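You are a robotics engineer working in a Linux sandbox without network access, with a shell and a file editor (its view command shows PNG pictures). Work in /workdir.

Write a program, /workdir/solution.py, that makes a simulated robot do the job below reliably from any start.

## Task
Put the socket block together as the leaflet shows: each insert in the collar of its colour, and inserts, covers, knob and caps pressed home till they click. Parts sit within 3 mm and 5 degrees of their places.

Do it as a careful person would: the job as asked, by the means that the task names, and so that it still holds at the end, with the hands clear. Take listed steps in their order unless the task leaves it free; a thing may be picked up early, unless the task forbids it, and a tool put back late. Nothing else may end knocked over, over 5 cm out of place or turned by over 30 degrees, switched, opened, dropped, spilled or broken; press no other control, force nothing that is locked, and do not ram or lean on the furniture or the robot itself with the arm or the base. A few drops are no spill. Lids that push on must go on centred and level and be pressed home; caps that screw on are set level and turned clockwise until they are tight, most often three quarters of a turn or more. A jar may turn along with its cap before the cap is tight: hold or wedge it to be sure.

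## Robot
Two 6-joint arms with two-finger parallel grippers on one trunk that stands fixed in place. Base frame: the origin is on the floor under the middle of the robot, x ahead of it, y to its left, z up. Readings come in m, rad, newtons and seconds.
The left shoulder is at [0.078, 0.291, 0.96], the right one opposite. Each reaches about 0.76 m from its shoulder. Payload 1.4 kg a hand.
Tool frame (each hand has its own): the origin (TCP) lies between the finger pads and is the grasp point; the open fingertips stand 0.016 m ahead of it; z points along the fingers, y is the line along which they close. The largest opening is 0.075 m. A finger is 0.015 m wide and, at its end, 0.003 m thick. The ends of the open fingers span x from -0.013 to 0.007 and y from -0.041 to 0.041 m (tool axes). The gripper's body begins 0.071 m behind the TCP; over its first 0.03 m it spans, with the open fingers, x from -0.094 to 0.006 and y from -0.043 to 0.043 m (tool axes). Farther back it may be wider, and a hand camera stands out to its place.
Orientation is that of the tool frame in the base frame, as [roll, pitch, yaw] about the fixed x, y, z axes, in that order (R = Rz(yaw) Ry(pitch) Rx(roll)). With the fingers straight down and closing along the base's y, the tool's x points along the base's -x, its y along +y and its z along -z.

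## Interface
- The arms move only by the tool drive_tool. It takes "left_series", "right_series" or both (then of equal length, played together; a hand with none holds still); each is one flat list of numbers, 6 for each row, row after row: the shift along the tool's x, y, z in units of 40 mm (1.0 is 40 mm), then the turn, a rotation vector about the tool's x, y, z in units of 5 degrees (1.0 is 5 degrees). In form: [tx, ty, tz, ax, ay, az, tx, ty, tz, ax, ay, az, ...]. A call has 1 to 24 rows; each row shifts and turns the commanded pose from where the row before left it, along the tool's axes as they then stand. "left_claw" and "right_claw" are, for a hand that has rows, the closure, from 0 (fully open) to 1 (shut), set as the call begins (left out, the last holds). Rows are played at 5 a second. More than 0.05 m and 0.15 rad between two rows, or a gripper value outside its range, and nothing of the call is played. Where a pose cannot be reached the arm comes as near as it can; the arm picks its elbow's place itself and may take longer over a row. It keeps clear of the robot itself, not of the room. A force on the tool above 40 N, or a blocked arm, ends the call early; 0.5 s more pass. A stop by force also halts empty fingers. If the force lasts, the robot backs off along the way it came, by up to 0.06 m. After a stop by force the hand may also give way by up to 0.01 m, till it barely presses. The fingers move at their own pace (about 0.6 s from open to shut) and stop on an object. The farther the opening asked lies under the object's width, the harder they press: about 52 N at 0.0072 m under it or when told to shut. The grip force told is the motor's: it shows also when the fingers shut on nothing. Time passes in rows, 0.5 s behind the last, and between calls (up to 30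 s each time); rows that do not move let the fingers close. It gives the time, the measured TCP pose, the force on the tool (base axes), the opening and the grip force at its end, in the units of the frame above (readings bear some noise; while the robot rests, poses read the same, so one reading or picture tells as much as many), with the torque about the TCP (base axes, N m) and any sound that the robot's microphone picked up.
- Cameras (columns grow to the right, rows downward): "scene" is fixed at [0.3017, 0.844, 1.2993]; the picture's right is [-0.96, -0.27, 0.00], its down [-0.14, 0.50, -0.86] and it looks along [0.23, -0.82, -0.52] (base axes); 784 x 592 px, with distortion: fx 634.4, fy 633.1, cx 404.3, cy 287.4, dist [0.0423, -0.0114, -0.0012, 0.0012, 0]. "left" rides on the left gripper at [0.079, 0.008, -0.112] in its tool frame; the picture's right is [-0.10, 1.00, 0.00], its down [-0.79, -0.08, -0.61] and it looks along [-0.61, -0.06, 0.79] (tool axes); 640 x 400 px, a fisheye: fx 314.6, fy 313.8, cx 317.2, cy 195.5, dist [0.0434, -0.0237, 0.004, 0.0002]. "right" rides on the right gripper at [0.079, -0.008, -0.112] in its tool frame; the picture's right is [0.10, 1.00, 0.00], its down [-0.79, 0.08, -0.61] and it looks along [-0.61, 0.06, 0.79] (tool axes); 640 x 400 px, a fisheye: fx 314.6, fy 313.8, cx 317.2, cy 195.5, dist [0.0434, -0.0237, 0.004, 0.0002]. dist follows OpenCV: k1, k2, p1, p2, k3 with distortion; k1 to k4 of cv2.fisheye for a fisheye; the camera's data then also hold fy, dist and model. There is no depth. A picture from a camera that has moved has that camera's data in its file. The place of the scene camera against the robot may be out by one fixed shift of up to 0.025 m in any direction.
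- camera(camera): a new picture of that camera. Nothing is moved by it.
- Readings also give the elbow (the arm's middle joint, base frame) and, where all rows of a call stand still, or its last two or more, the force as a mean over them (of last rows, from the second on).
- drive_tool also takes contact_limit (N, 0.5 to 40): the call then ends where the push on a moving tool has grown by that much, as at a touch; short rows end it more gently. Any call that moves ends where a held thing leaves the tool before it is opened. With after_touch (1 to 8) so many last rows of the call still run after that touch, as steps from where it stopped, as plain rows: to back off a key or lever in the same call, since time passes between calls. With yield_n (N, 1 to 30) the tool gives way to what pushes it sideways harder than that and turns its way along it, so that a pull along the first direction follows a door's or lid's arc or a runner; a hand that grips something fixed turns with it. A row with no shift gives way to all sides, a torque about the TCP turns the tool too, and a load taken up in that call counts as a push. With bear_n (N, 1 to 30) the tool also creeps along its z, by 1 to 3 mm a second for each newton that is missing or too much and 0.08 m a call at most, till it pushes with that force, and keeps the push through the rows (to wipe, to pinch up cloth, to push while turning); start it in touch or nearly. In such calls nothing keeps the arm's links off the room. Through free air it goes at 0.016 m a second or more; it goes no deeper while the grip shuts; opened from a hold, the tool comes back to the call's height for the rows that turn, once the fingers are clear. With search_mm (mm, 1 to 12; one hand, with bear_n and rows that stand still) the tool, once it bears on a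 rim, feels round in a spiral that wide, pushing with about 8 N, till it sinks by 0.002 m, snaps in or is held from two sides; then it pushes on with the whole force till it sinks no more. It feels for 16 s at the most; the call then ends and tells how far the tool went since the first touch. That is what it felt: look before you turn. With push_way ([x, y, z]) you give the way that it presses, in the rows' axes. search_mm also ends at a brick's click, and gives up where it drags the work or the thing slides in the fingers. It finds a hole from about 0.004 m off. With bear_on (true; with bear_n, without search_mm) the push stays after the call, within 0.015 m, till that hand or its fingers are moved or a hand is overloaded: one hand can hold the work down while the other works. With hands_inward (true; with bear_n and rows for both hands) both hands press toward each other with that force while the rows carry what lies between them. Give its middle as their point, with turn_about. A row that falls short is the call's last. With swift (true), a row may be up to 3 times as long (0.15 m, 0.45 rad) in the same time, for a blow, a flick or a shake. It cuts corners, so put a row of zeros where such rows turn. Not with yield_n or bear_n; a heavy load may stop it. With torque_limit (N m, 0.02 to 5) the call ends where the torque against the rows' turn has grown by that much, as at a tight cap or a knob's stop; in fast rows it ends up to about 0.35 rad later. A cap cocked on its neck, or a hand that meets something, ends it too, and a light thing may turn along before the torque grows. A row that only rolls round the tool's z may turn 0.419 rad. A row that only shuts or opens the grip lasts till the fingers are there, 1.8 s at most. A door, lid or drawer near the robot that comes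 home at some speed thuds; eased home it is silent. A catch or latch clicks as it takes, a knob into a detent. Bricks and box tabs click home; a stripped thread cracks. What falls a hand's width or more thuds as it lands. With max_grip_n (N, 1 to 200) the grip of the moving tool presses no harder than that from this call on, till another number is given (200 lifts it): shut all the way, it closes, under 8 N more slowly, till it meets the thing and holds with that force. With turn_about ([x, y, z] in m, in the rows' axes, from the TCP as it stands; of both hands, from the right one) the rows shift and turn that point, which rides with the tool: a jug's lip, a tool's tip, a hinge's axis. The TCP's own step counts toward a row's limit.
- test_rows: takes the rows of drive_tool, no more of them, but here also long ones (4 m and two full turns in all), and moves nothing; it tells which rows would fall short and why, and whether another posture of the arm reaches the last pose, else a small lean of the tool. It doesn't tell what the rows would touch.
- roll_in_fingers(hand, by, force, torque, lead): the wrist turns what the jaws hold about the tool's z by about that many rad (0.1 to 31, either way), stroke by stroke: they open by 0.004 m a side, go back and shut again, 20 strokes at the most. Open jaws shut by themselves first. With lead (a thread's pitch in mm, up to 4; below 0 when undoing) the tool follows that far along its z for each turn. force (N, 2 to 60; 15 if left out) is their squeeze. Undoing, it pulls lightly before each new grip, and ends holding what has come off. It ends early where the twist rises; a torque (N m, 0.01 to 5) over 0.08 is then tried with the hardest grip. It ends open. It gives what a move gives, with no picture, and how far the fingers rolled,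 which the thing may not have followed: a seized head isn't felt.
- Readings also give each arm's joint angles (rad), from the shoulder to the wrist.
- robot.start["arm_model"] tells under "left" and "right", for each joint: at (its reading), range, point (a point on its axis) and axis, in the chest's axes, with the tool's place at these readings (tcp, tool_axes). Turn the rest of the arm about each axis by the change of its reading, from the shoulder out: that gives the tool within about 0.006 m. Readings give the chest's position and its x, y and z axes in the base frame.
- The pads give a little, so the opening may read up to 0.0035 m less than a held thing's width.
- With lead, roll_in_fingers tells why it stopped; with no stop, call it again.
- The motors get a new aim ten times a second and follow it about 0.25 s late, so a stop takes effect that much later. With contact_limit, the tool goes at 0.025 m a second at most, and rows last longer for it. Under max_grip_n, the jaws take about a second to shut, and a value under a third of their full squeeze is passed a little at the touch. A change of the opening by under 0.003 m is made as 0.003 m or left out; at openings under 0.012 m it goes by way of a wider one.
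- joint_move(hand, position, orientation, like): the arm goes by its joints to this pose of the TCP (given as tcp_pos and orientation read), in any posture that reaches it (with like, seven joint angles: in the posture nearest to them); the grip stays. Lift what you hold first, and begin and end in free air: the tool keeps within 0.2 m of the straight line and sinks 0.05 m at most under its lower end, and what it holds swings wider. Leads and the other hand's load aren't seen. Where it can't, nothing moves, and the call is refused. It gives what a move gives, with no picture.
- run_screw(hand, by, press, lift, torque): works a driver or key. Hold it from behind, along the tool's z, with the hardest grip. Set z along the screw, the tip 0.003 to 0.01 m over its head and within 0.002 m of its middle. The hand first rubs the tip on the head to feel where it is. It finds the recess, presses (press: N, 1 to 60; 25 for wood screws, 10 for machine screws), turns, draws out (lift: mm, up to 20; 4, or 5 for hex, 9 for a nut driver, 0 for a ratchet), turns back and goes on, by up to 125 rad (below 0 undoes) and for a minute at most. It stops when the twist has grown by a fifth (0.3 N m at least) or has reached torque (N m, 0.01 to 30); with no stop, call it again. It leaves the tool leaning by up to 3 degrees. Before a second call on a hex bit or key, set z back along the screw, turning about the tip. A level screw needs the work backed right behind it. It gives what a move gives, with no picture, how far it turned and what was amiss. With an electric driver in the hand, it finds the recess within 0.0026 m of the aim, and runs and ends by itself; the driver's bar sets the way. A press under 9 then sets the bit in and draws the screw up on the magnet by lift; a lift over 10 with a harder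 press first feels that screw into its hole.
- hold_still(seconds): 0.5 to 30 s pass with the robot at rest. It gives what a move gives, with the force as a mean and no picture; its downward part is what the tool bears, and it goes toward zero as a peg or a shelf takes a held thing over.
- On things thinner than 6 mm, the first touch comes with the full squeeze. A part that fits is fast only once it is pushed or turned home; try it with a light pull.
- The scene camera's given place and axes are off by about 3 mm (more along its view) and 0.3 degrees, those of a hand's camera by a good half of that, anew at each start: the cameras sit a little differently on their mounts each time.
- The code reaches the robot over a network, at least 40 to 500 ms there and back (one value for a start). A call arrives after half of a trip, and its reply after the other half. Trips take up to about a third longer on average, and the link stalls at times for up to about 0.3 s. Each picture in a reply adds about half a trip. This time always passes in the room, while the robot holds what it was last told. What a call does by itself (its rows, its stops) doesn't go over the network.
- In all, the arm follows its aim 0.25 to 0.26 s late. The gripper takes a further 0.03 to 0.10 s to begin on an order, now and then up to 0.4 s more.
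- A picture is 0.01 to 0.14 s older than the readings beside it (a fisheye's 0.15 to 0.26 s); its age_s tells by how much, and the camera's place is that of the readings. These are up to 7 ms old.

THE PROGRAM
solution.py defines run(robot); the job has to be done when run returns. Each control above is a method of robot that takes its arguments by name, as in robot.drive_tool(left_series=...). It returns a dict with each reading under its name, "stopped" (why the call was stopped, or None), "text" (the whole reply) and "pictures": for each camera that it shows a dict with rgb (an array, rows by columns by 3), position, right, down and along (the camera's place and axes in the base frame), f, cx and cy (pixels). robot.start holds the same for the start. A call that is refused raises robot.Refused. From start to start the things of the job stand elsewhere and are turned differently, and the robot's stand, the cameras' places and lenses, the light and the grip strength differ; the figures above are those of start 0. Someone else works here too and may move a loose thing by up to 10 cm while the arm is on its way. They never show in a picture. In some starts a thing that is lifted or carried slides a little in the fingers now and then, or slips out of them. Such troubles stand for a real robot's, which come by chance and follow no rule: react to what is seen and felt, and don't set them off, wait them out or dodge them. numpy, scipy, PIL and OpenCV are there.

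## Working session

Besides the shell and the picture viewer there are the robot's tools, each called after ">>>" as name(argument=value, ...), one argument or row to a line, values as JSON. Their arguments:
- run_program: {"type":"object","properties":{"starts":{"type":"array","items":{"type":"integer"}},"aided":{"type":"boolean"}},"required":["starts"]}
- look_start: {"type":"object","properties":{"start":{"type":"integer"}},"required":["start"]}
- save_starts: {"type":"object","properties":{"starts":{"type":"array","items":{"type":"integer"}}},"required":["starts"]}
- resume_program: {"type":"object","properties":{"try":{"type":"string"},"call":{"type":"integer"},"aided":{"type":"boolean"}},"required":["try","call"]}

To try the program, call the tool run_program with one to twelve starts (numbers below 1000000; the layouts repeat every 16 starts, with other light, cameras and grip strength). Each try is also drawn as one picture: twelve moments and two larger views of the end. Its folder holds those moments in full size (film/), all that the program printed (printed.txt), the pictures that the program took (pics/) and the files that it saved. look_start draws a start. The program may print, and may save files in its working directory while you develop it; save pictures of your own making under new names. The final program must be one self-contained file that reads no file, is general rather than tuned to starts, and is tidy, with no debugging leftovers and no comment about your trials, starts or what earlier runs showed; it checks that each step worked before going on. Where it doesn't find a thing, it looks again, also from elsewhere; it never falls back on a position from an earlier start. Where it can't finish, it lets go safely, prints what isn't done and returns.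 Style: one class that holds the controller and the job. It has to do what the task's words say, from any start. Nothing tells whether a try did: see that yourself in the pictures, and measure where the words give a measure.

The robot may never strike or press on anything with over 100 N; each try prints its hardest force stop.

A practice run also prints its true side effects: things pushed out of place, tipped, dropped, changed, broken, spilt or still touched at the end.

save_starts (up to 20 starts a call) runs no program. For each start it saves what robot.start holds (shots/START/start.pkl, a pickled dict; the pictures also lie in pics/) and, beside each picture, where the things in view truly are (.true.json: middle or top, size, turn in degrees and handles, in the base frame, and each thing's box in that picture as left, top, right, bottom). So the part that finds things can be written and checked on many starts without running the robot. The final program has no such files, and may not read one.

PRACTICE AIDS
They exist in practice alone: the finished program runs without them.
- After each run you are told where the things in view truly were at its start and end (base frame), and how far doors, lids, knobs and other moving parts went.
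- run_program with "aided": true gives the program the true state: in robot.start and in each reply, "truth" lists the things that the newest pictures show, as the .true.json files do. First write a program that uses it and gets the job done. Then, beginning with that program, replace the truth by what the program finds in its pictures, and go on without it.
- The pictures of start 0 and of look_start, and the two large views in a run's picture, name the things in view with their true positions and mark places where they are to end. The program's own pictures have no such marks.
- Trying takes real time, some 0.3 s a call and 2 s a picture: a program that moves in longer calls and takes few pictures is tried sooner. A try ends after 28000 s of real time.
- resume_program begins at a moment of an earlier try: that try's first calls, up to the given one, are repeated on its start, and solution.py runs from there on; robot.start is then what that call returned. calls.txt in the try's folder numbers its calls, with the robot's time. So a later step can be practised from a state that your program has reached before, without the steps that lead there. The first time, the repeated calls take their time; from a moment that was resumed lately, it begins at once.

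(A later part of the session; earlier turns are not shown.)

>>> resume_program(
  try="042_start89",
  call=464,
  aided=true,
)

```text
start 89: the program ran to its end; ended at 1411 s after 181 calls; force stops 0; side effects: none; picture: runs/046_start89/film.png
truly, at the start (base frame, m): wall box middle [0.587, 0.112, 0.777], turned -91.0 degrees; cover frame middle [0.53, 0.336, 0.765], turned -1.0 degrees; switch insert middle [0.374, 0.025, 0.773], turned 114.0 degrees; socket insert middle [0.457, 0.09, 0.773], turned 121.0 degrees; timer insert middle [0.395, -0.227, 0.761], turned 12.0 degrees; switch cover middle [0.385, 0.119, 0.76], turned -97.0 degrees; socket cover middle [0.426, 0.245, 0.762], turned -118.0 degrees; timer cover middle [0.545, -0.232, 0.752], turned 156.0 degrees; timer knob middle [0.374, -0.068, 0.76], turned 17.0 degrees; blanking cap middle [0.616, -0.141, 0.751], turned -40.0 degrees; blanking cap middle [0.453, -0.237, 0.751], turned -78.0 degrees; brown parts board middle [0.513, 0.129, 0.751], turned -91.0 degrees
truly, at the end (base frame, m): wall box middle [0.587, 0.112, 0.777], turned -92.0 degrees; cover frame middle [0.587, 0.112, 0.802], turned -92.0 degrees; timer insert middle [0.585, 0.041, 0.793], turned 88.0 degrees; switch cover middle [0.589, 0.183, 0.814], turned 88.0 degrees; socket cover middle [0.587, 0.112, 0.817], turned -92.0 degrees; timer cover middle [0.585, 0.041, 0.818], turned 88.0 degrees; timer knob middle [0.374, -0.068, 0.76], turned 17.0 degrees; blanking cap middle [0.616, -0.141, 0.751], turned -40.0 degrees; blanking cap middle [0.453, -0.237, 0.751], turned -78.0 degrees; tart middle [0.616, 0.483, 0.754], turned 147.0 degrees; tart middle [0.616, 0.566, 0.754], turned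 90.0 degrees
```

```bash
cd /workdir && cat src/p0_head.py src/p4_arm.py src/p5_plan.py
```

```text
"""Puts the socket block together: inserts, frame, covers, knob and caps, in the leaflet's order."""
import itertools
from collections import Counter
from contextlib import suppress
from types import SimpleNamespace as Record

import cv2
import numpy as np
from scipy.optimize import least_squares
from scipy.sparse import csr_matrix
from scipy.spatial import ConvexHull
from scipy.spatial.transform import Rotation

MM = 0.001
DEG = np.pi / 180
EX, EY, EZ = np.eye(3)
HANDS = ("left", "right")


# ---------------------------------------------------------------- poses (4 x 4 matrices)

def unit(v):
    return v / (np.linalg.norm(v, axis=-1, keepdims=True) + 1e-12)


def rot(vector):
    return cv2.Rodrigues(np.asarray(vector, float))[0]


def rotvec(matrix):
    return Rotation.from_matrix(matrix[:3, :3]).as_rotvec()


def pose(place=(0, 0, 0), turn=np.eye(3)):
    out = np.eye(4)
    out[:3, :3], out[:3, 3] = turn, place
    return out


def spin(axis, degrees):
    return pose(turn=rot(axis * degrees * DEG))


def inv(p):
    return pose(-p[:3, :3].T @ p[:3, 3], p[:3, :3].T)


def carry(p, points):
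    """The points, given in the frame of pose p (or of a stack of poses), in the outer frame."""
    return points @ np.swapaxes(p[..., :3, :3], -1, -2) + p[..., None, :3, 3]


def moved(p, shift):
    return pose(p[:3, 3] + shift, p[:3, :3])


def gap(a, b):
    """Distance and angle between two poses."""
    cosine = (np.sum(a[:3, :3] * b[:3, :3]) - 1) / 2
    return np.linalg.norm(a[:3, 3] - b[:3, 3]), np.arccos(np.clip(cosine, -1, 1))


def swing(a, b):
    """The smallest rotation that takes direction a to direction b."""
    axis = np.cross(a, b)
    return rot(unit(axis) * np.arctan2(np.linalg.norm(axis), a @ b))


# ---------------------------------------------------------------- the arm and the hand

SHOULDER_OUT, UPPER_ARM, FOREARM, WRIST = 0.02, 0.264, np.array([0.245, 0, 0.06]), 0.074
TCP_FROM_WRIST = np.array([0.044, 0, 0.1663])
JOINT_LOW = np.array([-2.5, -1.53, 0.6, -1.53, -1.53, -2.05])
JOINT_HIGH = np.array([2.5, 2.05, 3.05, 1.53, 1.53, 2.05])
STIFFNESS = np.array([80.0, 80, 80, 10, 10, 10])  # N m per rad that a joint's command leads it by
DRAG = np.array([0.22, 0.7, 0.45, 0.4, 0.38, 0.35]) * DEG  # what a moving joint trails its command by
BACKLASH = np.array([0.3, 0, 0, 0, 0, 0]) * DEG
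JOINT_DOUBT = np.array([0.6, 0.7, 0.8, 2.5, 1.5, 2.5]) * DEG  # how far a joint's reading may be out
FOOTING_TILT, FOOTING_DOUBT = np.array([0, -1.2, 0]) * DEG, np.array([0.4, 0.4, 0.2]) * DEG
LEAST_BEND = JOINT_LOW[2] - np.arctan2(FOREARM[2], FOREARM[0])  # a straighter elbow can snap through
STRETCH = (UPPER_ARM + np.linalg.norm(FOREARM)) * np.cos(LEAST_BEND / 2)
FULL_OPENING = 0.075
# Sections of a finger in mm: z, x of its flared edge, thickness. Its straight edge is at x = 7.
FINGER = np.array([[16, -8, 3], [8, -11, 3.5], [0, -14, 5], [-12, -19, 7.5], [-25, -26, 10], [-37, -36, 14],
                   [-48, -49, 17], [-58, -67, 21], [-68, -94, 24]], float)
CAMERA_AT = np.array([0.079, 0, -0.112])
CLEAR_SIGHT = unit(np.array([-0.36, 0, 0.93]))  # a way from the camera that the fingers are not in


def about(axis, angles):
    return Rotation.from_rotvec(np.multiply.outer(angles, axis)).as_matrix()


def chain(root, q):
    """For an arm that stands at pose `root` with joint angles q (one set or many): the tool's pose, and each
    joint's point and axis."""
    q = np.asarray(q, float)
    base = root[:3, :3] @ about(EZ, q[..., 0])
    upper = base @ about(EY, q[..., 1])
    fore = upper @ about(EY, q[..., 2] - np.pi / 2)
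    link = fore @ about(EY, q[..., 3])
    hand = link @ about(EZ, q[..., 4]) @ rot(EY * np.pi / 2) @ about(EZ, q[..., 5])
    shoulder = root[:3, 3] + SHOULDER_OUT * base[..., 0]
    elbow = shoulder + UPPER_ARM * upper[..., 2]
    cuff = elbow + fore @ FOREARM
    wrist = cuff + WRIST * link[..., 0]
    tool = np.broadcast_to(np.eye(4), q.shape[:-1] + (4, 4)).copy()
    tool[..., :3, :3], tool[..., :3, 3] = hand, wrist + hand @ TCP_FROM_WRIST
    points = np.stack([root[:3, 3] + 0 * wrist, shoulder, elbow, cuff, wrist, wrist], -2)
    return tool, points, np.stack([base[..., 2]] + [base[..., 1]] * 3 + [link[..., 2], hand[..., 2]], -2)


def jacobian(root, q, point):
    _, points, axes = chain(root, q)
    return np.vstack([np.cross(axes, point - points).T, axes.T])


def solve_joints(root, tool):
    """Joint angles for tool poses (as near as the arm gets), and the room left to its limits in metres."""
    tool = inv(root) @ tool
    hand = tool[..., :3, :3]
    wrist = tool[..., :3, 3] - hand @ TCP_FROM_WRIST
    q = np.zeros(tool.shape[:-2] + (6,))
    q[..., 0] = np.arctan2(wrist[..., 1], wrist[..., 0])
    local = np.swapaxes(about(EZ, q[..., 0]), -1, -2) @ hand
    pitch = np.arctan2(-local[..., 2, 2], local[..., 0, 2])
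    q[..., 4] = np.arcsin(np.clip(local[..., 1, 2], -1, 1))
    q[..., 5] = np.arctan2(local[..., 1, 0], local[..., 1, 1])
    out = np.hypot(wrist[..., 0], wrist[..., 1]) - SHOULDER_OUT - WRIST * np.cos(pitch)
    up = wrist[..., 2] + WRIST * np.sin(pitch)
    span, fore = np.hypot(out, up), np.linalg.norm(FOREARM)
    bend = np.arccos(np.clip((span ** 2 - UPPER_ARM ** 2 - fore ** 2) / (2 * UPPER_ARM * fore), -1, np.cos(LEAST_BEND)))
    q[..., 1] = np.arctan2(out, up) - np.arctan2(fore * np.sin(bend), UPPER_ARM + fore * np.cos(bend))
    q[..., 2] = bend + np.arctan2(FOREARM[2], FOREARM[0])
    q[..., 3] = pitch - q[..., 1] - q[..., 2] + np.pi / 2
    limits = np.minimum(q - JOINT_LOW, JOINT_HIGH - q)[..., [0, 1, 3, 4, 5]].min(-1)
    return np.clip(q, JOINT_LOW, JOINT_HIGH), np.minimum(STRETCH - span, 0.15 * limits)


def finger_points(opening, sections):
    """Points on the skin of the two fingers, in the tool's frame."""
    return [np.array([[x, side * (opening / 2 / MM + y), z] for z, flare, thick in sections
                      for x in np.linspace(7, flare, 3 if z > -20 else 5) for y in (0, thick)]) * MM for side in (-1, 1)]


def hand_points(opening, spare=0.0):
    """Points on the whole hand: body, motor, the camera on its stalk, and the fingers as they open by `spare` more."""
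    body = [[x, y, z] for x in (-96, -68, -40, -13, 14) for y in (-48, -24, 0, 24, 48) for z in (-70, -95)]
    motor = [[-44 + 34 * np.cos(a), 34 * np.sin(a), z] for a in np.arange(8) * np.pi / 4 for z in (-125, -160)]
    camera = [[86 + x, y, -121 + z] for x, z in ((19, 0), (-19, 0), (0, 19), (0, -19), (13, 13)) for y in (-22, 0, 22)]
    stalk = [[x, y, -117] for x in (15, 35, 55) for y in (-10, 10)]
    spread = np.clip(FULL_OPENING - opening, 0, spare) / 2 / MM
    hull = np.c_[FINGER[:, 0], np.interp(FINGER[:, 0], (-54, 16), (-94, -8)), FINGER[:, 2] + spread]
    return np.vstack(finger_points(opening, hull) + [np.array(body + motor + camera + stalk) * MM])


def hand_screens(opening):
    """Convex solids, in the tool's frame, that cover the hand where its camera sees it."""
    solids = [hull_planes(f) for rows in (FINGER[:5], FINGER[4:]) for f in finger_points(opening + 2 * MM, rows)]
    return placed(solids + [hull_planes(oblong(110, 110, -66, -41), oblong(110, 110, -130, -41))], np.eye(4), 1.2 * MM)


def finger_outline():
    """The edges of the open fingers that stand out against the table in the hand's own camera."""
    heights = (12, 6, 0, -8, -16, -25, -34, -42)
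    thick, flare = (2.5, 3.6, 4.7, 6.0, 8.1, 12.0, 15.7, 19.1), (-8.1, -13.5, -18.6, -23.5, -28.5, -34.1)
    pieces = dots([CAMERA_AT], EZ, PLAIN) + solid(oblong(1, 1, -200), oblong(1, 1, -201))
    for side in (-1, 1):
        for line in (np.array([[7, side * (37.5 + y), z] for y, z in zip(thick, heights)]) * MM,
                     np.array([[x, side * 37.5, z] for x, z in zip(flare, heights)]) * MM):
            pieces += [edge(a, b, EX, EX, PLAIN) for a, b in zip(line, line[1:])]
    shape = make_shape(2, pieces)
    shape.middle = CAMERA_AT
    return shape


def camera_mount(picture, tool):
    """Where a hand's camera truly sits in the tool's frame, from how it sees the open fingers."""
    told = inv(tool) @ camera_pose(picture)
    view, shape = mount_view(make_view(picture), told), finger_outline()
    guesses = [pose(np.array(shift) * MM) for shift in itertools.product((-2.5, 0, 2.5), repeat=3)]
    poses = fit([view], shape, guesses, (8, 6, 4, 3, 2, 2), ties(4 * MM, 0.15 * DEG))
    return inv(poses[support([view], shape, poses)[0].argmax()]) @ told


def hand_turn(heading, lean):
    """The tool's axes with the fingers down, leant forward by `lean` and facing `heading` (degrees)."""
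    return rot(EZ * heading * DEG) @ rot(-EY * lean * DEG) @ np.diag([-1.0, 1, -1])


# ---------------------------------------------------------------- keeping clear

TRAVEL_FLOOR = TABLE_TOP + 0.085


def crate(p, middle, half):
    """An obstacle: a box with these half sizes round `middle` in the frame of pose p."""
    return inv(p @ pose(middle)), np.asarray(half, float)


def outside(points, obstacle):
    """How far each point lies outside an obstacle; below zero within it."""
    frame, half = obstacle
    out = np.abs(points @ frame[:3, :3].T + frame[:3, 3]) - half
    return np.linalg.norm(np.maximum(out, 0), axis=-1) + np.minimum(out.max(-1), 0)


def clearance(points, crates, floor=TABLE_TOP):
    """The least distance from each set of points (last but one axis) to the floor and the obstacles."""
    sets = points.reshape(-1, *points.shape[-2:])
    least, middles = sets[..., 2].min(-1) - floor, sets.mean(1)
    radii = np.linalg.norm(sets - middles[:, None], axis=-1).max(1)
    for obstacle in crates:
        k = np.flatnonzero(outside(middles, obstacle) - radii < np.minimum(least, 0.03))
        least[k] = np.minimum(least[k], outside(sets[k], obstacle).min(-1))
    return least.reshape(points.shape[:-2])


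def own_body(side):
    """The slab that the arms stand on, its mast, and the other arm where it waits."""
    return [crate(np.eye(4), (0.05, 0, 0.84), (0.135, 0.44, 0.045)), crate(np.eye(4), (0, 0, 1.2), (0.08, 0.06, 0.4)),
            crate(np.eye(4), (0.2, -0.47 * side, 1.1), (0.22, 0.17, 0.17)),
            crate(np.eye(4), (0.06, 0.3 * side, 0.95), (0.075, 0.06, 0.1))]


# ---------------------------------------------------------------- the parts, and ways to hold them

PAD = np.array([-0.5, 0, 8.5]) * MM  # middle of a finger's 15 mm square end, in the tool's frame
TIP = np.array([7, 0, 16]) * MM  # the fingers' lowest edge when the hand leans forward
WIDE, NARROW = 0.016, 0.006  # how much wider than a loose part the fingers open round it, and where room is short
ROOMY_GRIPS = [(False, WIDE, 0, 0), (True, WIDE, 0, 0), (True, NARROW, 0, 0)]
TIGHT_GRIPS = [(True, NARROW, slack * MM, higher * MM) for slack, higher in ((2, 0), (2, 4), (4, 0), (4, 4), (4, 8), (7, 8))]
SIDE_RESTS = [spin(EX, 90), spin(EX, -90)]
END_RESTS = [spin(EY, 90), spin(EY, -90)]
UPRIGHT, UPSIDE_DOWN = np.eye(4), spin(EX, 180)


def make_grips(holds, setback):
    """Tool poses in a part's frame. A hold is (heading, x, z, width, fitting), in degrees and mm.

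    A hold for fitting keeps the fingers above z; any other has their ends centred there and comes from all round.
    A hand that leans far, to reach far, takes hold nearer by `setback`.
    """
    rows = []
    for heading, x, z, width, fitting in holds:
        for back, lean in itertools.product((0, 180), range(-40, 61, 5) if fitting else range(-180, 180, 10)):
            rise = 7.5 * (abs(np.cos(lean * DEG)) + abs(np.sin(lean * DEG))) * fitting
            place = (x, 0, z + rise) + hand_turn(heading + back, 0)[:, 0] * np.interp(lean, (25, 40), (0, setback))
            rows.append((pose(place * MM, hand_turn(heading + back, lean)) @ pose(-PAD), width * MM, fitting))
    tools, widths, fitting = map(np.array, zip(*rows))
    return Record(tool=tools, width=widths, fitting=fitting)


def make_thing(name, pieces, step=1.5, **facts):
    return Record(name=name, pieces=pieces, shape=make_shape(step, pieces), rough=make_shape(2.5 * step, pieces),
                  pose=None, **facts)


def make_part(name, pieces, seats, turns, holds, rests, joint, press, looks=None, setback=0):
    """A loose part; lengths in mm. `seats` are its places (x, z) on the box, and it fits them in `turns` turns.

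    It looks the same from above in `looks` turns, if those are more. `press` is the height on it where the fingertips
    push it home, and how far apart they stand for that.
    """
    turns, looks = (np.array([spin(EZ, 360 * k / count) for k in range(count)]) for count in (turns, looks or turns))
    part = make_thing(name, pieces, seats=[pose((x * MM, 0, z * MM)) for x, z in seats], turns=turns, looks=looks,
                      grips=make_grips(holds, setback), rests=[UPRIGHT] + rests, joint=joint, press=np.array(press) * MM,
                      round=len(turns) > 4, seat=None, taken_from=None, done=False, duds=[], score=0)
    part.size = round(part.shape.half[0] / MM)
    return part


def make_joint(entry, depth, lip=(0, 0), slope=(0, 0), offset=(0, 0), aside=3.5, askew=8.0, spare=6.0, leeway=0.0, clicks=True):
    """How a part meets the box, in mm and degrees.

    It meets the rim `entry` over its seat and is safely in at `depth` under that, less any `leeway` while the fingers
    are in the way, if it is no more than `aside` off centre and `askew` off level. Its corner at `lip` (x, y) goes in
    first, tilted by `slope` and set back by `offset` (inward for a peg; outward, below zero, for what goes over one).
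    The fingers have `spare` room to let go of it.
    """
    return Record(entry=entry * MM, depth=depth * MM, lip=np.array(lip) * MM, slope=np.array(slope) * DEG,
                  offset=np.array(offset) * MM, aside=aside * MM, askew=askew * DEG, spare=spare * MM,
                  leeway=leeway * MM, clicks=clicks)


def make_parts():
    """The parts in the order in which they go on."""
    parts, all_rests = [], SIDE_RESTS + END_RESTS + [UPSIDE_DOWN]
    for name, paint, x in (("socket", DARK, 0), ("switch", RED, -PITCH), ("timer", BLUE, PITCH)):
        holds = [(90, 0, 19, 46, True), (0, 0, 19, 40, True), (90, 0, 20, 46, False), (0, 0, 20, 40, False)]
        parts.append(make_part(name + " insert", insert_pieces(paint), [(x, 19)], 2, holds, all_rests,
                               make_joint(32, 14, (23, 20), (5.5, 6), (3.5, 3.5)), (43, 20)))
    parts.append(make_part("frame", frame_pieces(), [(0, BOX_TOP)], 2, [(90, 35.5, 3, 18, True)], [],
                           make_joint(4, 4, aside=2.2, askew=3, spare=2.2, leeway=1.3, clicks=False), (7, 66), setback=15))
    for name, pieces, x, height in (("socket", socket_cover_pieces(), 0, 20.5), ("switch", switch_cover_pieces(), -PITCH, 16),
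                                    ("timer", timer_cover_pieces(), PITCH, 14.1)):
        holds = [(heading, 0, z, 56, fitting) for heading in (90, 0) for z, fitting in ((4, True), (4, False), (11, False))]
        parts.append(make_part(name + " cover", pieces, [(x, 54)], 2, holds, all_rests,
                               make_joint(8, 7, (19, 15), (3, 4), (-2, -2)), (height, 44), 4 if name == "timer" else 2))
    parts.append(make_part("knob", knob_pieces(), [(PITCH, 68.1)], 12,
                           [(90, 0, 3.5, 27, True), (90, 0, 4.5, 27, False), (90, 0, 12, 27, False)],
                           SIDE_RESTS + [UPSIDE_DOWN], make_joint(9.9, 8, aside=7), (17, 6)))
    for _ in range(2):
        parts.append(make_part("cap", cap_pieces(), [(-HOLE_X, 37), (HOLE_X, 37)], 12,
                               [(90, 0, 10.5, 23.5, True), (90, 0, 9.5, 23.5, False), (90, 0, 15, 23.5, False)],
                               SIDE_RESTS + [UPSIDE_DOWN], make_joint(10, 8, aside=7), (22, 6)))
    return parts


def way_up(tools):
    """The way nearest to straight up that slides the fingers off what lies between them."""
    return unit(EZ - tools[..., :3, 1] * tools[..., 2:3, 1])


def hand_costs(arm, tools, crates, opening, spare=0.0, slack=0.0):
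    """How awkward each tool pose is for the arm, or infinity where it cannot be had even with some slack."""
    raised = tools.copy()
    raised[:, :3, 3] += 0.03 * way_up(tools)
    room = np.minimum(solve_joints(arm.root, tools)[1], solve_joints(arm.root, raised)[1])
    costs, k = np.full(len(tools), np.inf), np.flatnonzero(room + slack > MM)
    if len(k):
        points = hand_points(opening, spare)
        tip = points[:, 2] > -0.02
        near, far = (clearance(carry(tools[k], points[which]), crates + own_body(arm.side)) for which in (tip, ~tip))
        cost = (0.6 * (1 + tools[k, 2, 2]) + 1.5 * np.exp(-room[k] / 0.012) + 2 * tools[k, 2, 1] ** 2
                + 2 * np.exp(-np.abs(far) / 0.008) + 0.5 * np.exp(-np.abs(near) / 0.002)
                + 2 * np.maximum(0.7 + tools[k, 2, 2], 0))
        for blocked in arm.blocked:
            cost += 3 * np.exp(-np.sum(((tools[k] - blocked) / [0.6, 0.6, 0.6, 0.03]) ** 2, axis=(1, 2)))
        costs[k] = np.where((near + slack > 0.5 * MM) & (far + slack > 4 * MM), cost, np.inf)
    return costs


def grip_costs(arms, part, poses, crates, spare, slack, usable=True):
    """For each pose of a part, and each arm and grip: its cost, and which of the part's like turns is best for it."""
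    grips, variants = part.grips, (np.array(poses)[:, None] @ part.turns).reshape(-1, 4, 4)
    costs = np.full((len(variants), len(arms), len(grips.tool)), np.inf)
    level = np.abs(variants[:, 2, :3] @ grips.tool[:, :3, 1].T) < 0.62
    from_above = variants[:, 2, :3] @ grips.tool[:, :3, 2].T < -0.5
    for width in np.unique(grips.width):
        n, g = np.nonzero(level & from_above & usable & (grips.width == width))
        for a, arm in enumerate(arms if len(n) else []):
            costs[n, a, g] = hand_costs(arm, variants[n] @ grips.tool[g], crates, width, spare, slack)
    costs = costs.reshape(len(poses), len(part.turns), -1)
    return costs.min(1), costs.argmin(1)
```

```bash
cd /workdir && cat src/p60_job.py; cat src/dev_base.py
```

```text
# ---------------------------------------------------------------- the controller and the job

# Places of the left tool to look over the work from (x, y, z, heading, lean); the right one's are mirrored.
SURVEY = [(0.28, 0.06, 0.97, -15, 15), (0.36, 0.03, 0.97, -30, 15), (0.44, 0.24, 0.93, -45, 15),
          (0.48, 0.42, 0.93, -75, 15), (0.36, 0.36, 0.93, -90, -15), (0.32, 0.30, 0.97, 5, 15)]


class SocketBlockJob:
    """Finds the parts with the hand cameras and fits them one by one, steering by sight against the box."""

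    def __init__(self, robot):
        self.robot = robot
        self.arms = []
        for name, side in zip(HANDS, (1, -1)):
            points = np.array(robot.start["arm_model"][name]["point"]) + robot.start["chest position"]
            root = pose(np.r_[points[0, :2], points[1, 2]])
            self.arms.append(Record(name=name, side=side, told_root=root, root=root, offset=np.zeros(6), sag=np.zeros(6),
                                    way=np.zeros(6), blocked=[], slack=0.0, part=None))
        self.clicks = self.pops = self.surveys = 0
        self.failed = Counter()  # how often each check or step has failed with the part that is being put on
        self.note(robot.start)
        for arm in self.arms:
            arm.sent, arm.parked, arm.adrift = arm.read.copy(), False, True
            arm.mount = camera_mount(robot.start["pictures"][arm.name], arm.read_tool)
        self.box, self.board = make_thing("box", box_pieces(), 3), make_thing("board", board_pieces(), 12)
        self.parts = make_parts()

    # ------------------------------------------------------------ moving

    def note(self, reply):
        """Takes over the readings of a reply."""
        self.reply = reply
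        heard = " ".join(line for line in reply["text"].splitlines() if line.startswith("heard"))
        self.clicks, self.pops = self.clicks + heard.count("snap"), self.pops + heard.count("pop")
        for arm in self.arms:
            turn = Rotation.from_euler("xyz", reply[arm.name + "_orientation"]).as_matrix()
            arm.read_tool = pose(reply[arm.name + "_tcp_pos"], turn)
            arm.read = solve_joints(arm.told_root, arm.read_tool)[0]
            arm.q = arm.read + arm.offset
            arm.tool = chain(arm.root, arm.q)[0]
            arm.opening = reply[arm.name + "_grip_width"]

    def play(self, arm, path, opening=None, pace=1.0, rest=0, free=True, **options):
        """Commands the joints along a path. Tells whether it was played to its end."""
        joints = [arm.sent]
        for q in path:
            start, goal = joints[-1], q - arm.offset
            for count in itertools.count(max(1, int(np.abs(goal - start).max() / (0.14 * pace)))):
                steps = np.linspace(start, goal, count + 1)
                tools = chain(arm.root, steps)[0]
                if (np.array([gap(a, b) for a, b in zip(tools, tools[1:])]) < pace * np.array([0.045, 0.14])).all():
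                    break
            joints += list(steps[1:])
        joints += joints[-1:] * rest
        tools = chain(arm.root, np.array(joints))[0]
        rows = [np.r_[step[:3, 3] / 0.04, rotvec(step) / (5 * DEG)] for step in map(np.matmul, map(inv, tools), tools[1:])]
        if opening is not None:
            options[arm.name + "_claw"] = float(np.clip(1 - opening / FULL_OPENING, 0, 1))
        for first in range(0, len(rows), 24):
            series = {arm.name + "_series": np.ravel(rows[first:first + 24]).tolist()}
            self.note(self.robot.drive_tool(**series, **options))
            arm.sent = joints[min(first + 24, len(rows))]
            halted = self.reply["stopped"] or arm.name + " hand out of reach" in self.reply["text"]
            if halted:
                arm.sent, arm.adrift = arm.read.copy(), True
            if arm.part and arm.opening < 0.45 * arm.width:
                part, arm.part = arm.part, None
                part.pose = resting(part.shape, pose(turn=(arm.tool @ arm.hold)[:3, :3]), self.under(arm.tool[:3, 3], True))
                self.failed["grip"] += 1
                self.play(arm, [], opening=arm.opening + 0.012, rest=2)
                self.rise(arm, 0.03 * EZ)
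                raise RuntimeError("it slipped out of the fingers")
            if halted:
                return False
        if free:
            arm.sent = arm.read + np.clip(arm.sent - arm.read, -2.5 * DEG, 2.5 * DEG)
        return True

    def retake(self, arm):
        """After a stop the robot's command is not known exactly: sets it outright, in free air."""
        if arm.adrift:
            goal = solve_joints(arm.told_root, moved(arm.read_tool, 0.01 * EZ))[0]
            tool = chain(arm.told_root, goal)[0]
            with suppress(self.robot.Refused):
                self.note(self.robot.joint_move(hand=arm.name, position=tool[:3, 3].tolist(),
                                                orientation=Rotation.from_matrix(tool[:3, :3]).as_euler("xyz").tolist()))
                arm.sent, arm.adrift = goal, False

    def outline(self, arm, opening=None):
        """Points on the hand and on what it holds, in the tool's frame."""
        hand = hand_points(max(arm.opening, opening or 0))
        return np.vstack([hand, carry(arm.hold, arm.part.shape.points)]) if arm.part else hand

    def route(self, arm, goal, opening=None):
        """Joint waypoints to the goal: up clear of the parts, across, and down."""
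        points = self.outline(arm, opening)
        crates = own_body(arm.side)
        if self.box.pose is not None:
            crates.append(crate(self.box.pose, (0, 0, 0.05), (0.16, 0.055, 0.05)))
        ends = chain(arm.root, np.array([arm.q, goal]))[0]
        if gap(*ends)[0] < 0.025 and gap(*ends)[1] < 12 * DEG:
            return [goal]
        home = solve_joints(arm.root, pose((0.38, 0.24 * arm.side, 0.95), hand_turn(0, 10)))[0]
        best = None
        for extra, via in itertools.product((0, 0.02, 0.04, 0.07, 0.11), ([], [home])):
            lifts = np.maximum(TRAVEL_FLOOR + 0.003 + extra - carry(ends, points)[..., 2].min(-1), 0)
            up, down = (solve_joints(arm.root, np.array([moved(end, EZ * lift * k) for k in (0.5, 1)]))[0]
                        for end, lift in zip(ends, lifts))
            cross = [up[1]] + via + [down[1]]
            steps = np.vstack([np.linspace(a, b, 14) for a, b in zip(cross, cross[1:])])
            room = clearance(carry(chain(arm.root, steps)[0], points), crates, TRAVEL_FLOOR).min()
            cost = extra + 0.09 * len(via) - 20 * min(room, 0)
            if best is None or cost < best[0]:
                best = cost, (list(up) if lifts[0] else []) + via + (list(down[::-1]) if lifts[1] else []) + [goal]
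        return best[1]

    def go(self, arm, tool, opening=None):
        for _ in range(3):
            self.retake(arm)
            if self.play(arm, self.route(arm, solve_joints(arm.root, tool)[0], opening), opening, rest=1):
                return
        raise RuntimeError(f"the {arm.name} arm is held up")

    def park(self, arm):
        if not arm.parked:
            self.go(arm, pose((0.27, 0.45 * arm.side, 0.97), hand_turn(25 * arm.side, 5)))
            arm.parked = True

    def travel(self, arm, tool, opening=None):
        """Takes the tool to a pose in free air, with the other arm out of the way."""
        for other in self.arms:
            if other is not arm:
                self.park(other)
        arm.parked = False
        self.go(arm, tool, opening)

    def land(self, arm, tool, up=EZ, free=True):
        """Comes down to a pose with every joint under way, so that the friction of each can be allowed for. The joints
        keep to the ways they last landed in, where they can, so that their backlash is the same as in the last picture."""
        goal = solve_joints(arm.root, tool)[0]
        turns = np.array(list(itertools.product((-3, -1.5, 0, 1.5, 3), repeat=3)))
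        starts = np.array([moved(tool, 0.014 * up) @ pose(PAD, rot(turn * DEG)) @ pose(-PAD) for turn in turns])
        runs = goal - solve_joints(arm.root, starts)[0]
        shares = np.clip(runs / (2 * DRAG + BACKLASH), -1, 1)
        run = runs[np.argmax((np.abs(shares) + shares * arm.way) @ [2, 1, 1, 1, 1, 0.3] - 0.05 * np.abs(turns).sum(1))]
        arm.way, drag = np.sign(run), np.sign(run) * DRAG
        path = [-run - drag] * 2 + [drag - share * run for share in (1, 0.7, 0.4, 0.15, 0)]
        self.play(arm, goal + arm.sag + np.array(path), free=False)
        if free:
            arm.sag = np.clip(arm.sag + goal - arm.q - 0.4 * np.clip(goal - arm.q, -2 * DRAG, 2 * DRAG), -4 * DRAG, 4 * DRAG)
        return ((tool - arm.tool) @ np.r_[PAD, 1])[:3]

    def bearing(self, arm, tool, force, point):
        """The joint commands that make the soft arm, held at this pose, push with a force through a point."""
        q = solve_joints(arm.root, tool)[0]
        return q + arm.sag + jacobian(arm.root, q, point)[:3].T @ force / STIFFNESS

    def ease(self, arm, goal, rows, **options):
        """Takes the joint commands evenly to a goal, whatever the hand is up against."""
        return self.play(arm, np.linspace(arm.sent + arm.offset, goal, rows + 1)[1:], free=False, **options)

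    def rise(self, arm, shift):
        """Takes the push off the hand and draws it straight away."""
        tools = np.array([moved(arm.tool, share * shift) for share in (0, 0.2, 0.45, 0.7, 1)])
        path = solve_joints(arm.root, tools)[0]
        lead = np.clip(3 * (path[-1] - path[0]) / 4, -DRAG, DRAG)
        self.play(arm, path + arm.sag + lead, rest=1)
        self.retake(arm)


import pickle, time
np.set_printoptions(precision=1, suppress=True, linewidth=200, floatmode='fixed')
LOG = open('dev.log', 'w')
def log(*a): print(*a, file=LOG, flush=True)
TN={'frame':'cover frame','knob':'timer knob','cap':'blanking cap'}
class Spy:
    """Wraps the robot: keeps every picture with the readings and truth beside it."""
    def __init__(s, robot):
        s.r = robot; s.start = robot.start; s.Refused = robot.Refused; s.last = robot.start; s.shots = []; s.tag = ''; s.n = 0; s.now = None
    def drive_tool(s, **k):
        s.n += 1; r = s.last = s.r.drive_tool(**k)
        s.tell(r); return r
    def joint_move(s, **k):
        s.n += 1; r = s.last = s.r.joint_move(**k); s.tell(r); return r
    def tell(s, r):
        extra = [l for l in r['text'].split('\n') if not l.startswith(('left_', 'right_', 't:', 'chest', 'left joints', 'right joints', 'stops so far'))]
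        if extra or r['stopped']: log('   call', s.n, [e[:110] for e in extra])
    def camera(s, camera):
        s.n += 1; r = s.r.camera(camera=camera); p = dict(r['pictures'][camera]); s.now = r.get('truth')
        if 'heard' in r['text']: log('   CAMERA HEARD', s.n, r['text'][:200])
        p['rgb'] = cv2.imencode('.png', p['rgb'])[1]
        s.shots.append(dict(n=s.n, tag=s.tag, hand=camera, pic=p, read={k: v for k, v in s.last.items() if k.startswith(camera + '_') or k == 't'}, truth=r.get('truth')))
        return r
    def save(s):
        pickle.dump(({k: v for k, v in s.start.items() if k != 'pictures'}, s.shots), open('shots.pkl', 'wb'))
def show(J,v,*items):
    if not hasattr(J.robot,'shots'): return
    J.robot.shots[-1].setdefault('extra',[]).append(dict(cam=pose(v.eye,v.axes),poses=[it[1] for it in items],tool=[a.tool for a in J.arms],
        dots=[pixels(v,carry(p,shape.at[showing_edges(v,shape,p[None],screens)[1]])) for shape,p,screens in items],screens=[it[2] for it in items],box=J.box.pose))
    log('   pic',J.robot.n)
def verify(J,part,p):
    c=[t for t in (J.robot.now or []) if t['name']==TN.get(part.name,part.name)]
    if c:
        m=centre(part,p); t=min(c,key=lambda t:np.linalg.norm(m-t['centre']))
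        log('      truth',(m-t['centre'])*1000,'tilt',round(np.degrees(np.arccos(np.clip(p[2,2],-1,1)))),t['tilt'],'yaw',round((np.degrees(np.arctan2(p[1,0],p[0,0]))-t['yaw']+90)%180-90))
def checkpoint(J):
    log('   cp', J.robot.n, 't', J.reply['t'], 'cpu', round(time.process_time()))
    keep=('pose','seat','taken_from','done','misses','presses','clicks','doubted','duds','score')
    pickle.dump(dict(arms=[{**vars(a),'part':a.part and [p is a.part for p in J.parts].index(True)} for a in J.arms],parts=[{k:v for k,v in vars(p).items() if k in keep} for p in J.parts],
        box=J.box.pose,board=J.board.pose,clicks=J.clicks,surveys=J.surveys,upright=J.upright),open(f'cp_{J.robot.n}.pkl','wb'))
def restore(r,path):
    S=pickle.load(open(path,'rb')); J=SocketBlockJob.__new__(SocketBlockJob); J.robot=r; r.n=int(path.split('_')[-1][:-4])
    J.parts=make_parts(); pieces=box_pieces()
    for p,d in zip(J.parts,S['parts']):
        vars(p).update(d)
        if p.done: pieces+=shifted(p.pieces,p.seat[:3,3])
    J.arms=[Record(**{**d,'part':None if d['part'] is None else J.parts[d['part']]}) for d in S['arms']]
    for a in J.arms: vars(a).setdefault('way',np.zeros(6)); vars(a).setdefault('blocked',[]); vars(a).setdefault('slack',0)
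    J.failed=Counter(); J.upright=S.get('upright',S['box'][:3,2])
    J.box,J.board=make_thing('box',pieces,3),make_thing('board',board_pieces(),12); J.box.pose,J.board.pose,J.surveys=S['box'],S['board'],S['surveys']; J.clicks=J.pops=0
    if 'left_tcp_pos' in r.start: J.note(r.start)
    J.clicks=S['clicks']
    for p in J.parts: vars(p).setdefault('duds',[])
    return J
RESUME=None
def run(robot):
    r=Spy(robot)
    try:
        if RESUME is None: J=SocketBlockJob(r); J.run()
        else:
            def far(f): return sum(np.linalg.norm(a['read_tool'][:3,3]-r.start[a['name']+'_tcp_pos']) for a in pickle.load(open(f,'rb'))['arms'])
            f=min(RESUME.split(),key=far); log('RESUME',f,far(f)); J=restore(r,f)
            if 'experiment' in globals(): return experiment(J)
            for p in [p for p in J.parts if not p.done][:RESUME_PARTS]: J.put_on(p)
            J.finish()
        log('END',[p.name for p in J.parts if not p.done],r.n,J.reply['t'])
    finally: r.save()
def inject(drop, slide):
    old=SocketBlockJob.fit_in; state={}
    def fit_in(J, arm, part, seat):
        rng=state.setdefault('rng',np.random.default_rng(int(abs(J.box.pose[0,3])*1e7)))
        if id(part) not in state:
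            state[id(part)]=1; u=rng.random()
            if u<drop:
                off=np.r_[rng.uniform(-.025,.025,2),rng.uniform(.025,.045)]; log('INJECT drop',off*1000)
                J.travel(arm,moved(J.box.pose@seat@pose((0,0,part.joint.entry))@inv(arm.hold),off))
                J.play(arm,[],opening=arm.width+.018,rest=3); J.play(arm,[],opening=0,rest=5)
            elif u<drop+slide:
                d=np.array([rng.uniform(-4,4),0,rng.uniform(-6,6)])*MM; a=rng.uniform(-9,9); log('INJECT slide',d*1000,round(a))
                arm.hold=pose(PAD+d,rot(EY*a*DEG))@pose(-PAD)@arm.hold
        old(J,arm,part,seat)
    SocketBlockJob.fit_in=fit_in
```

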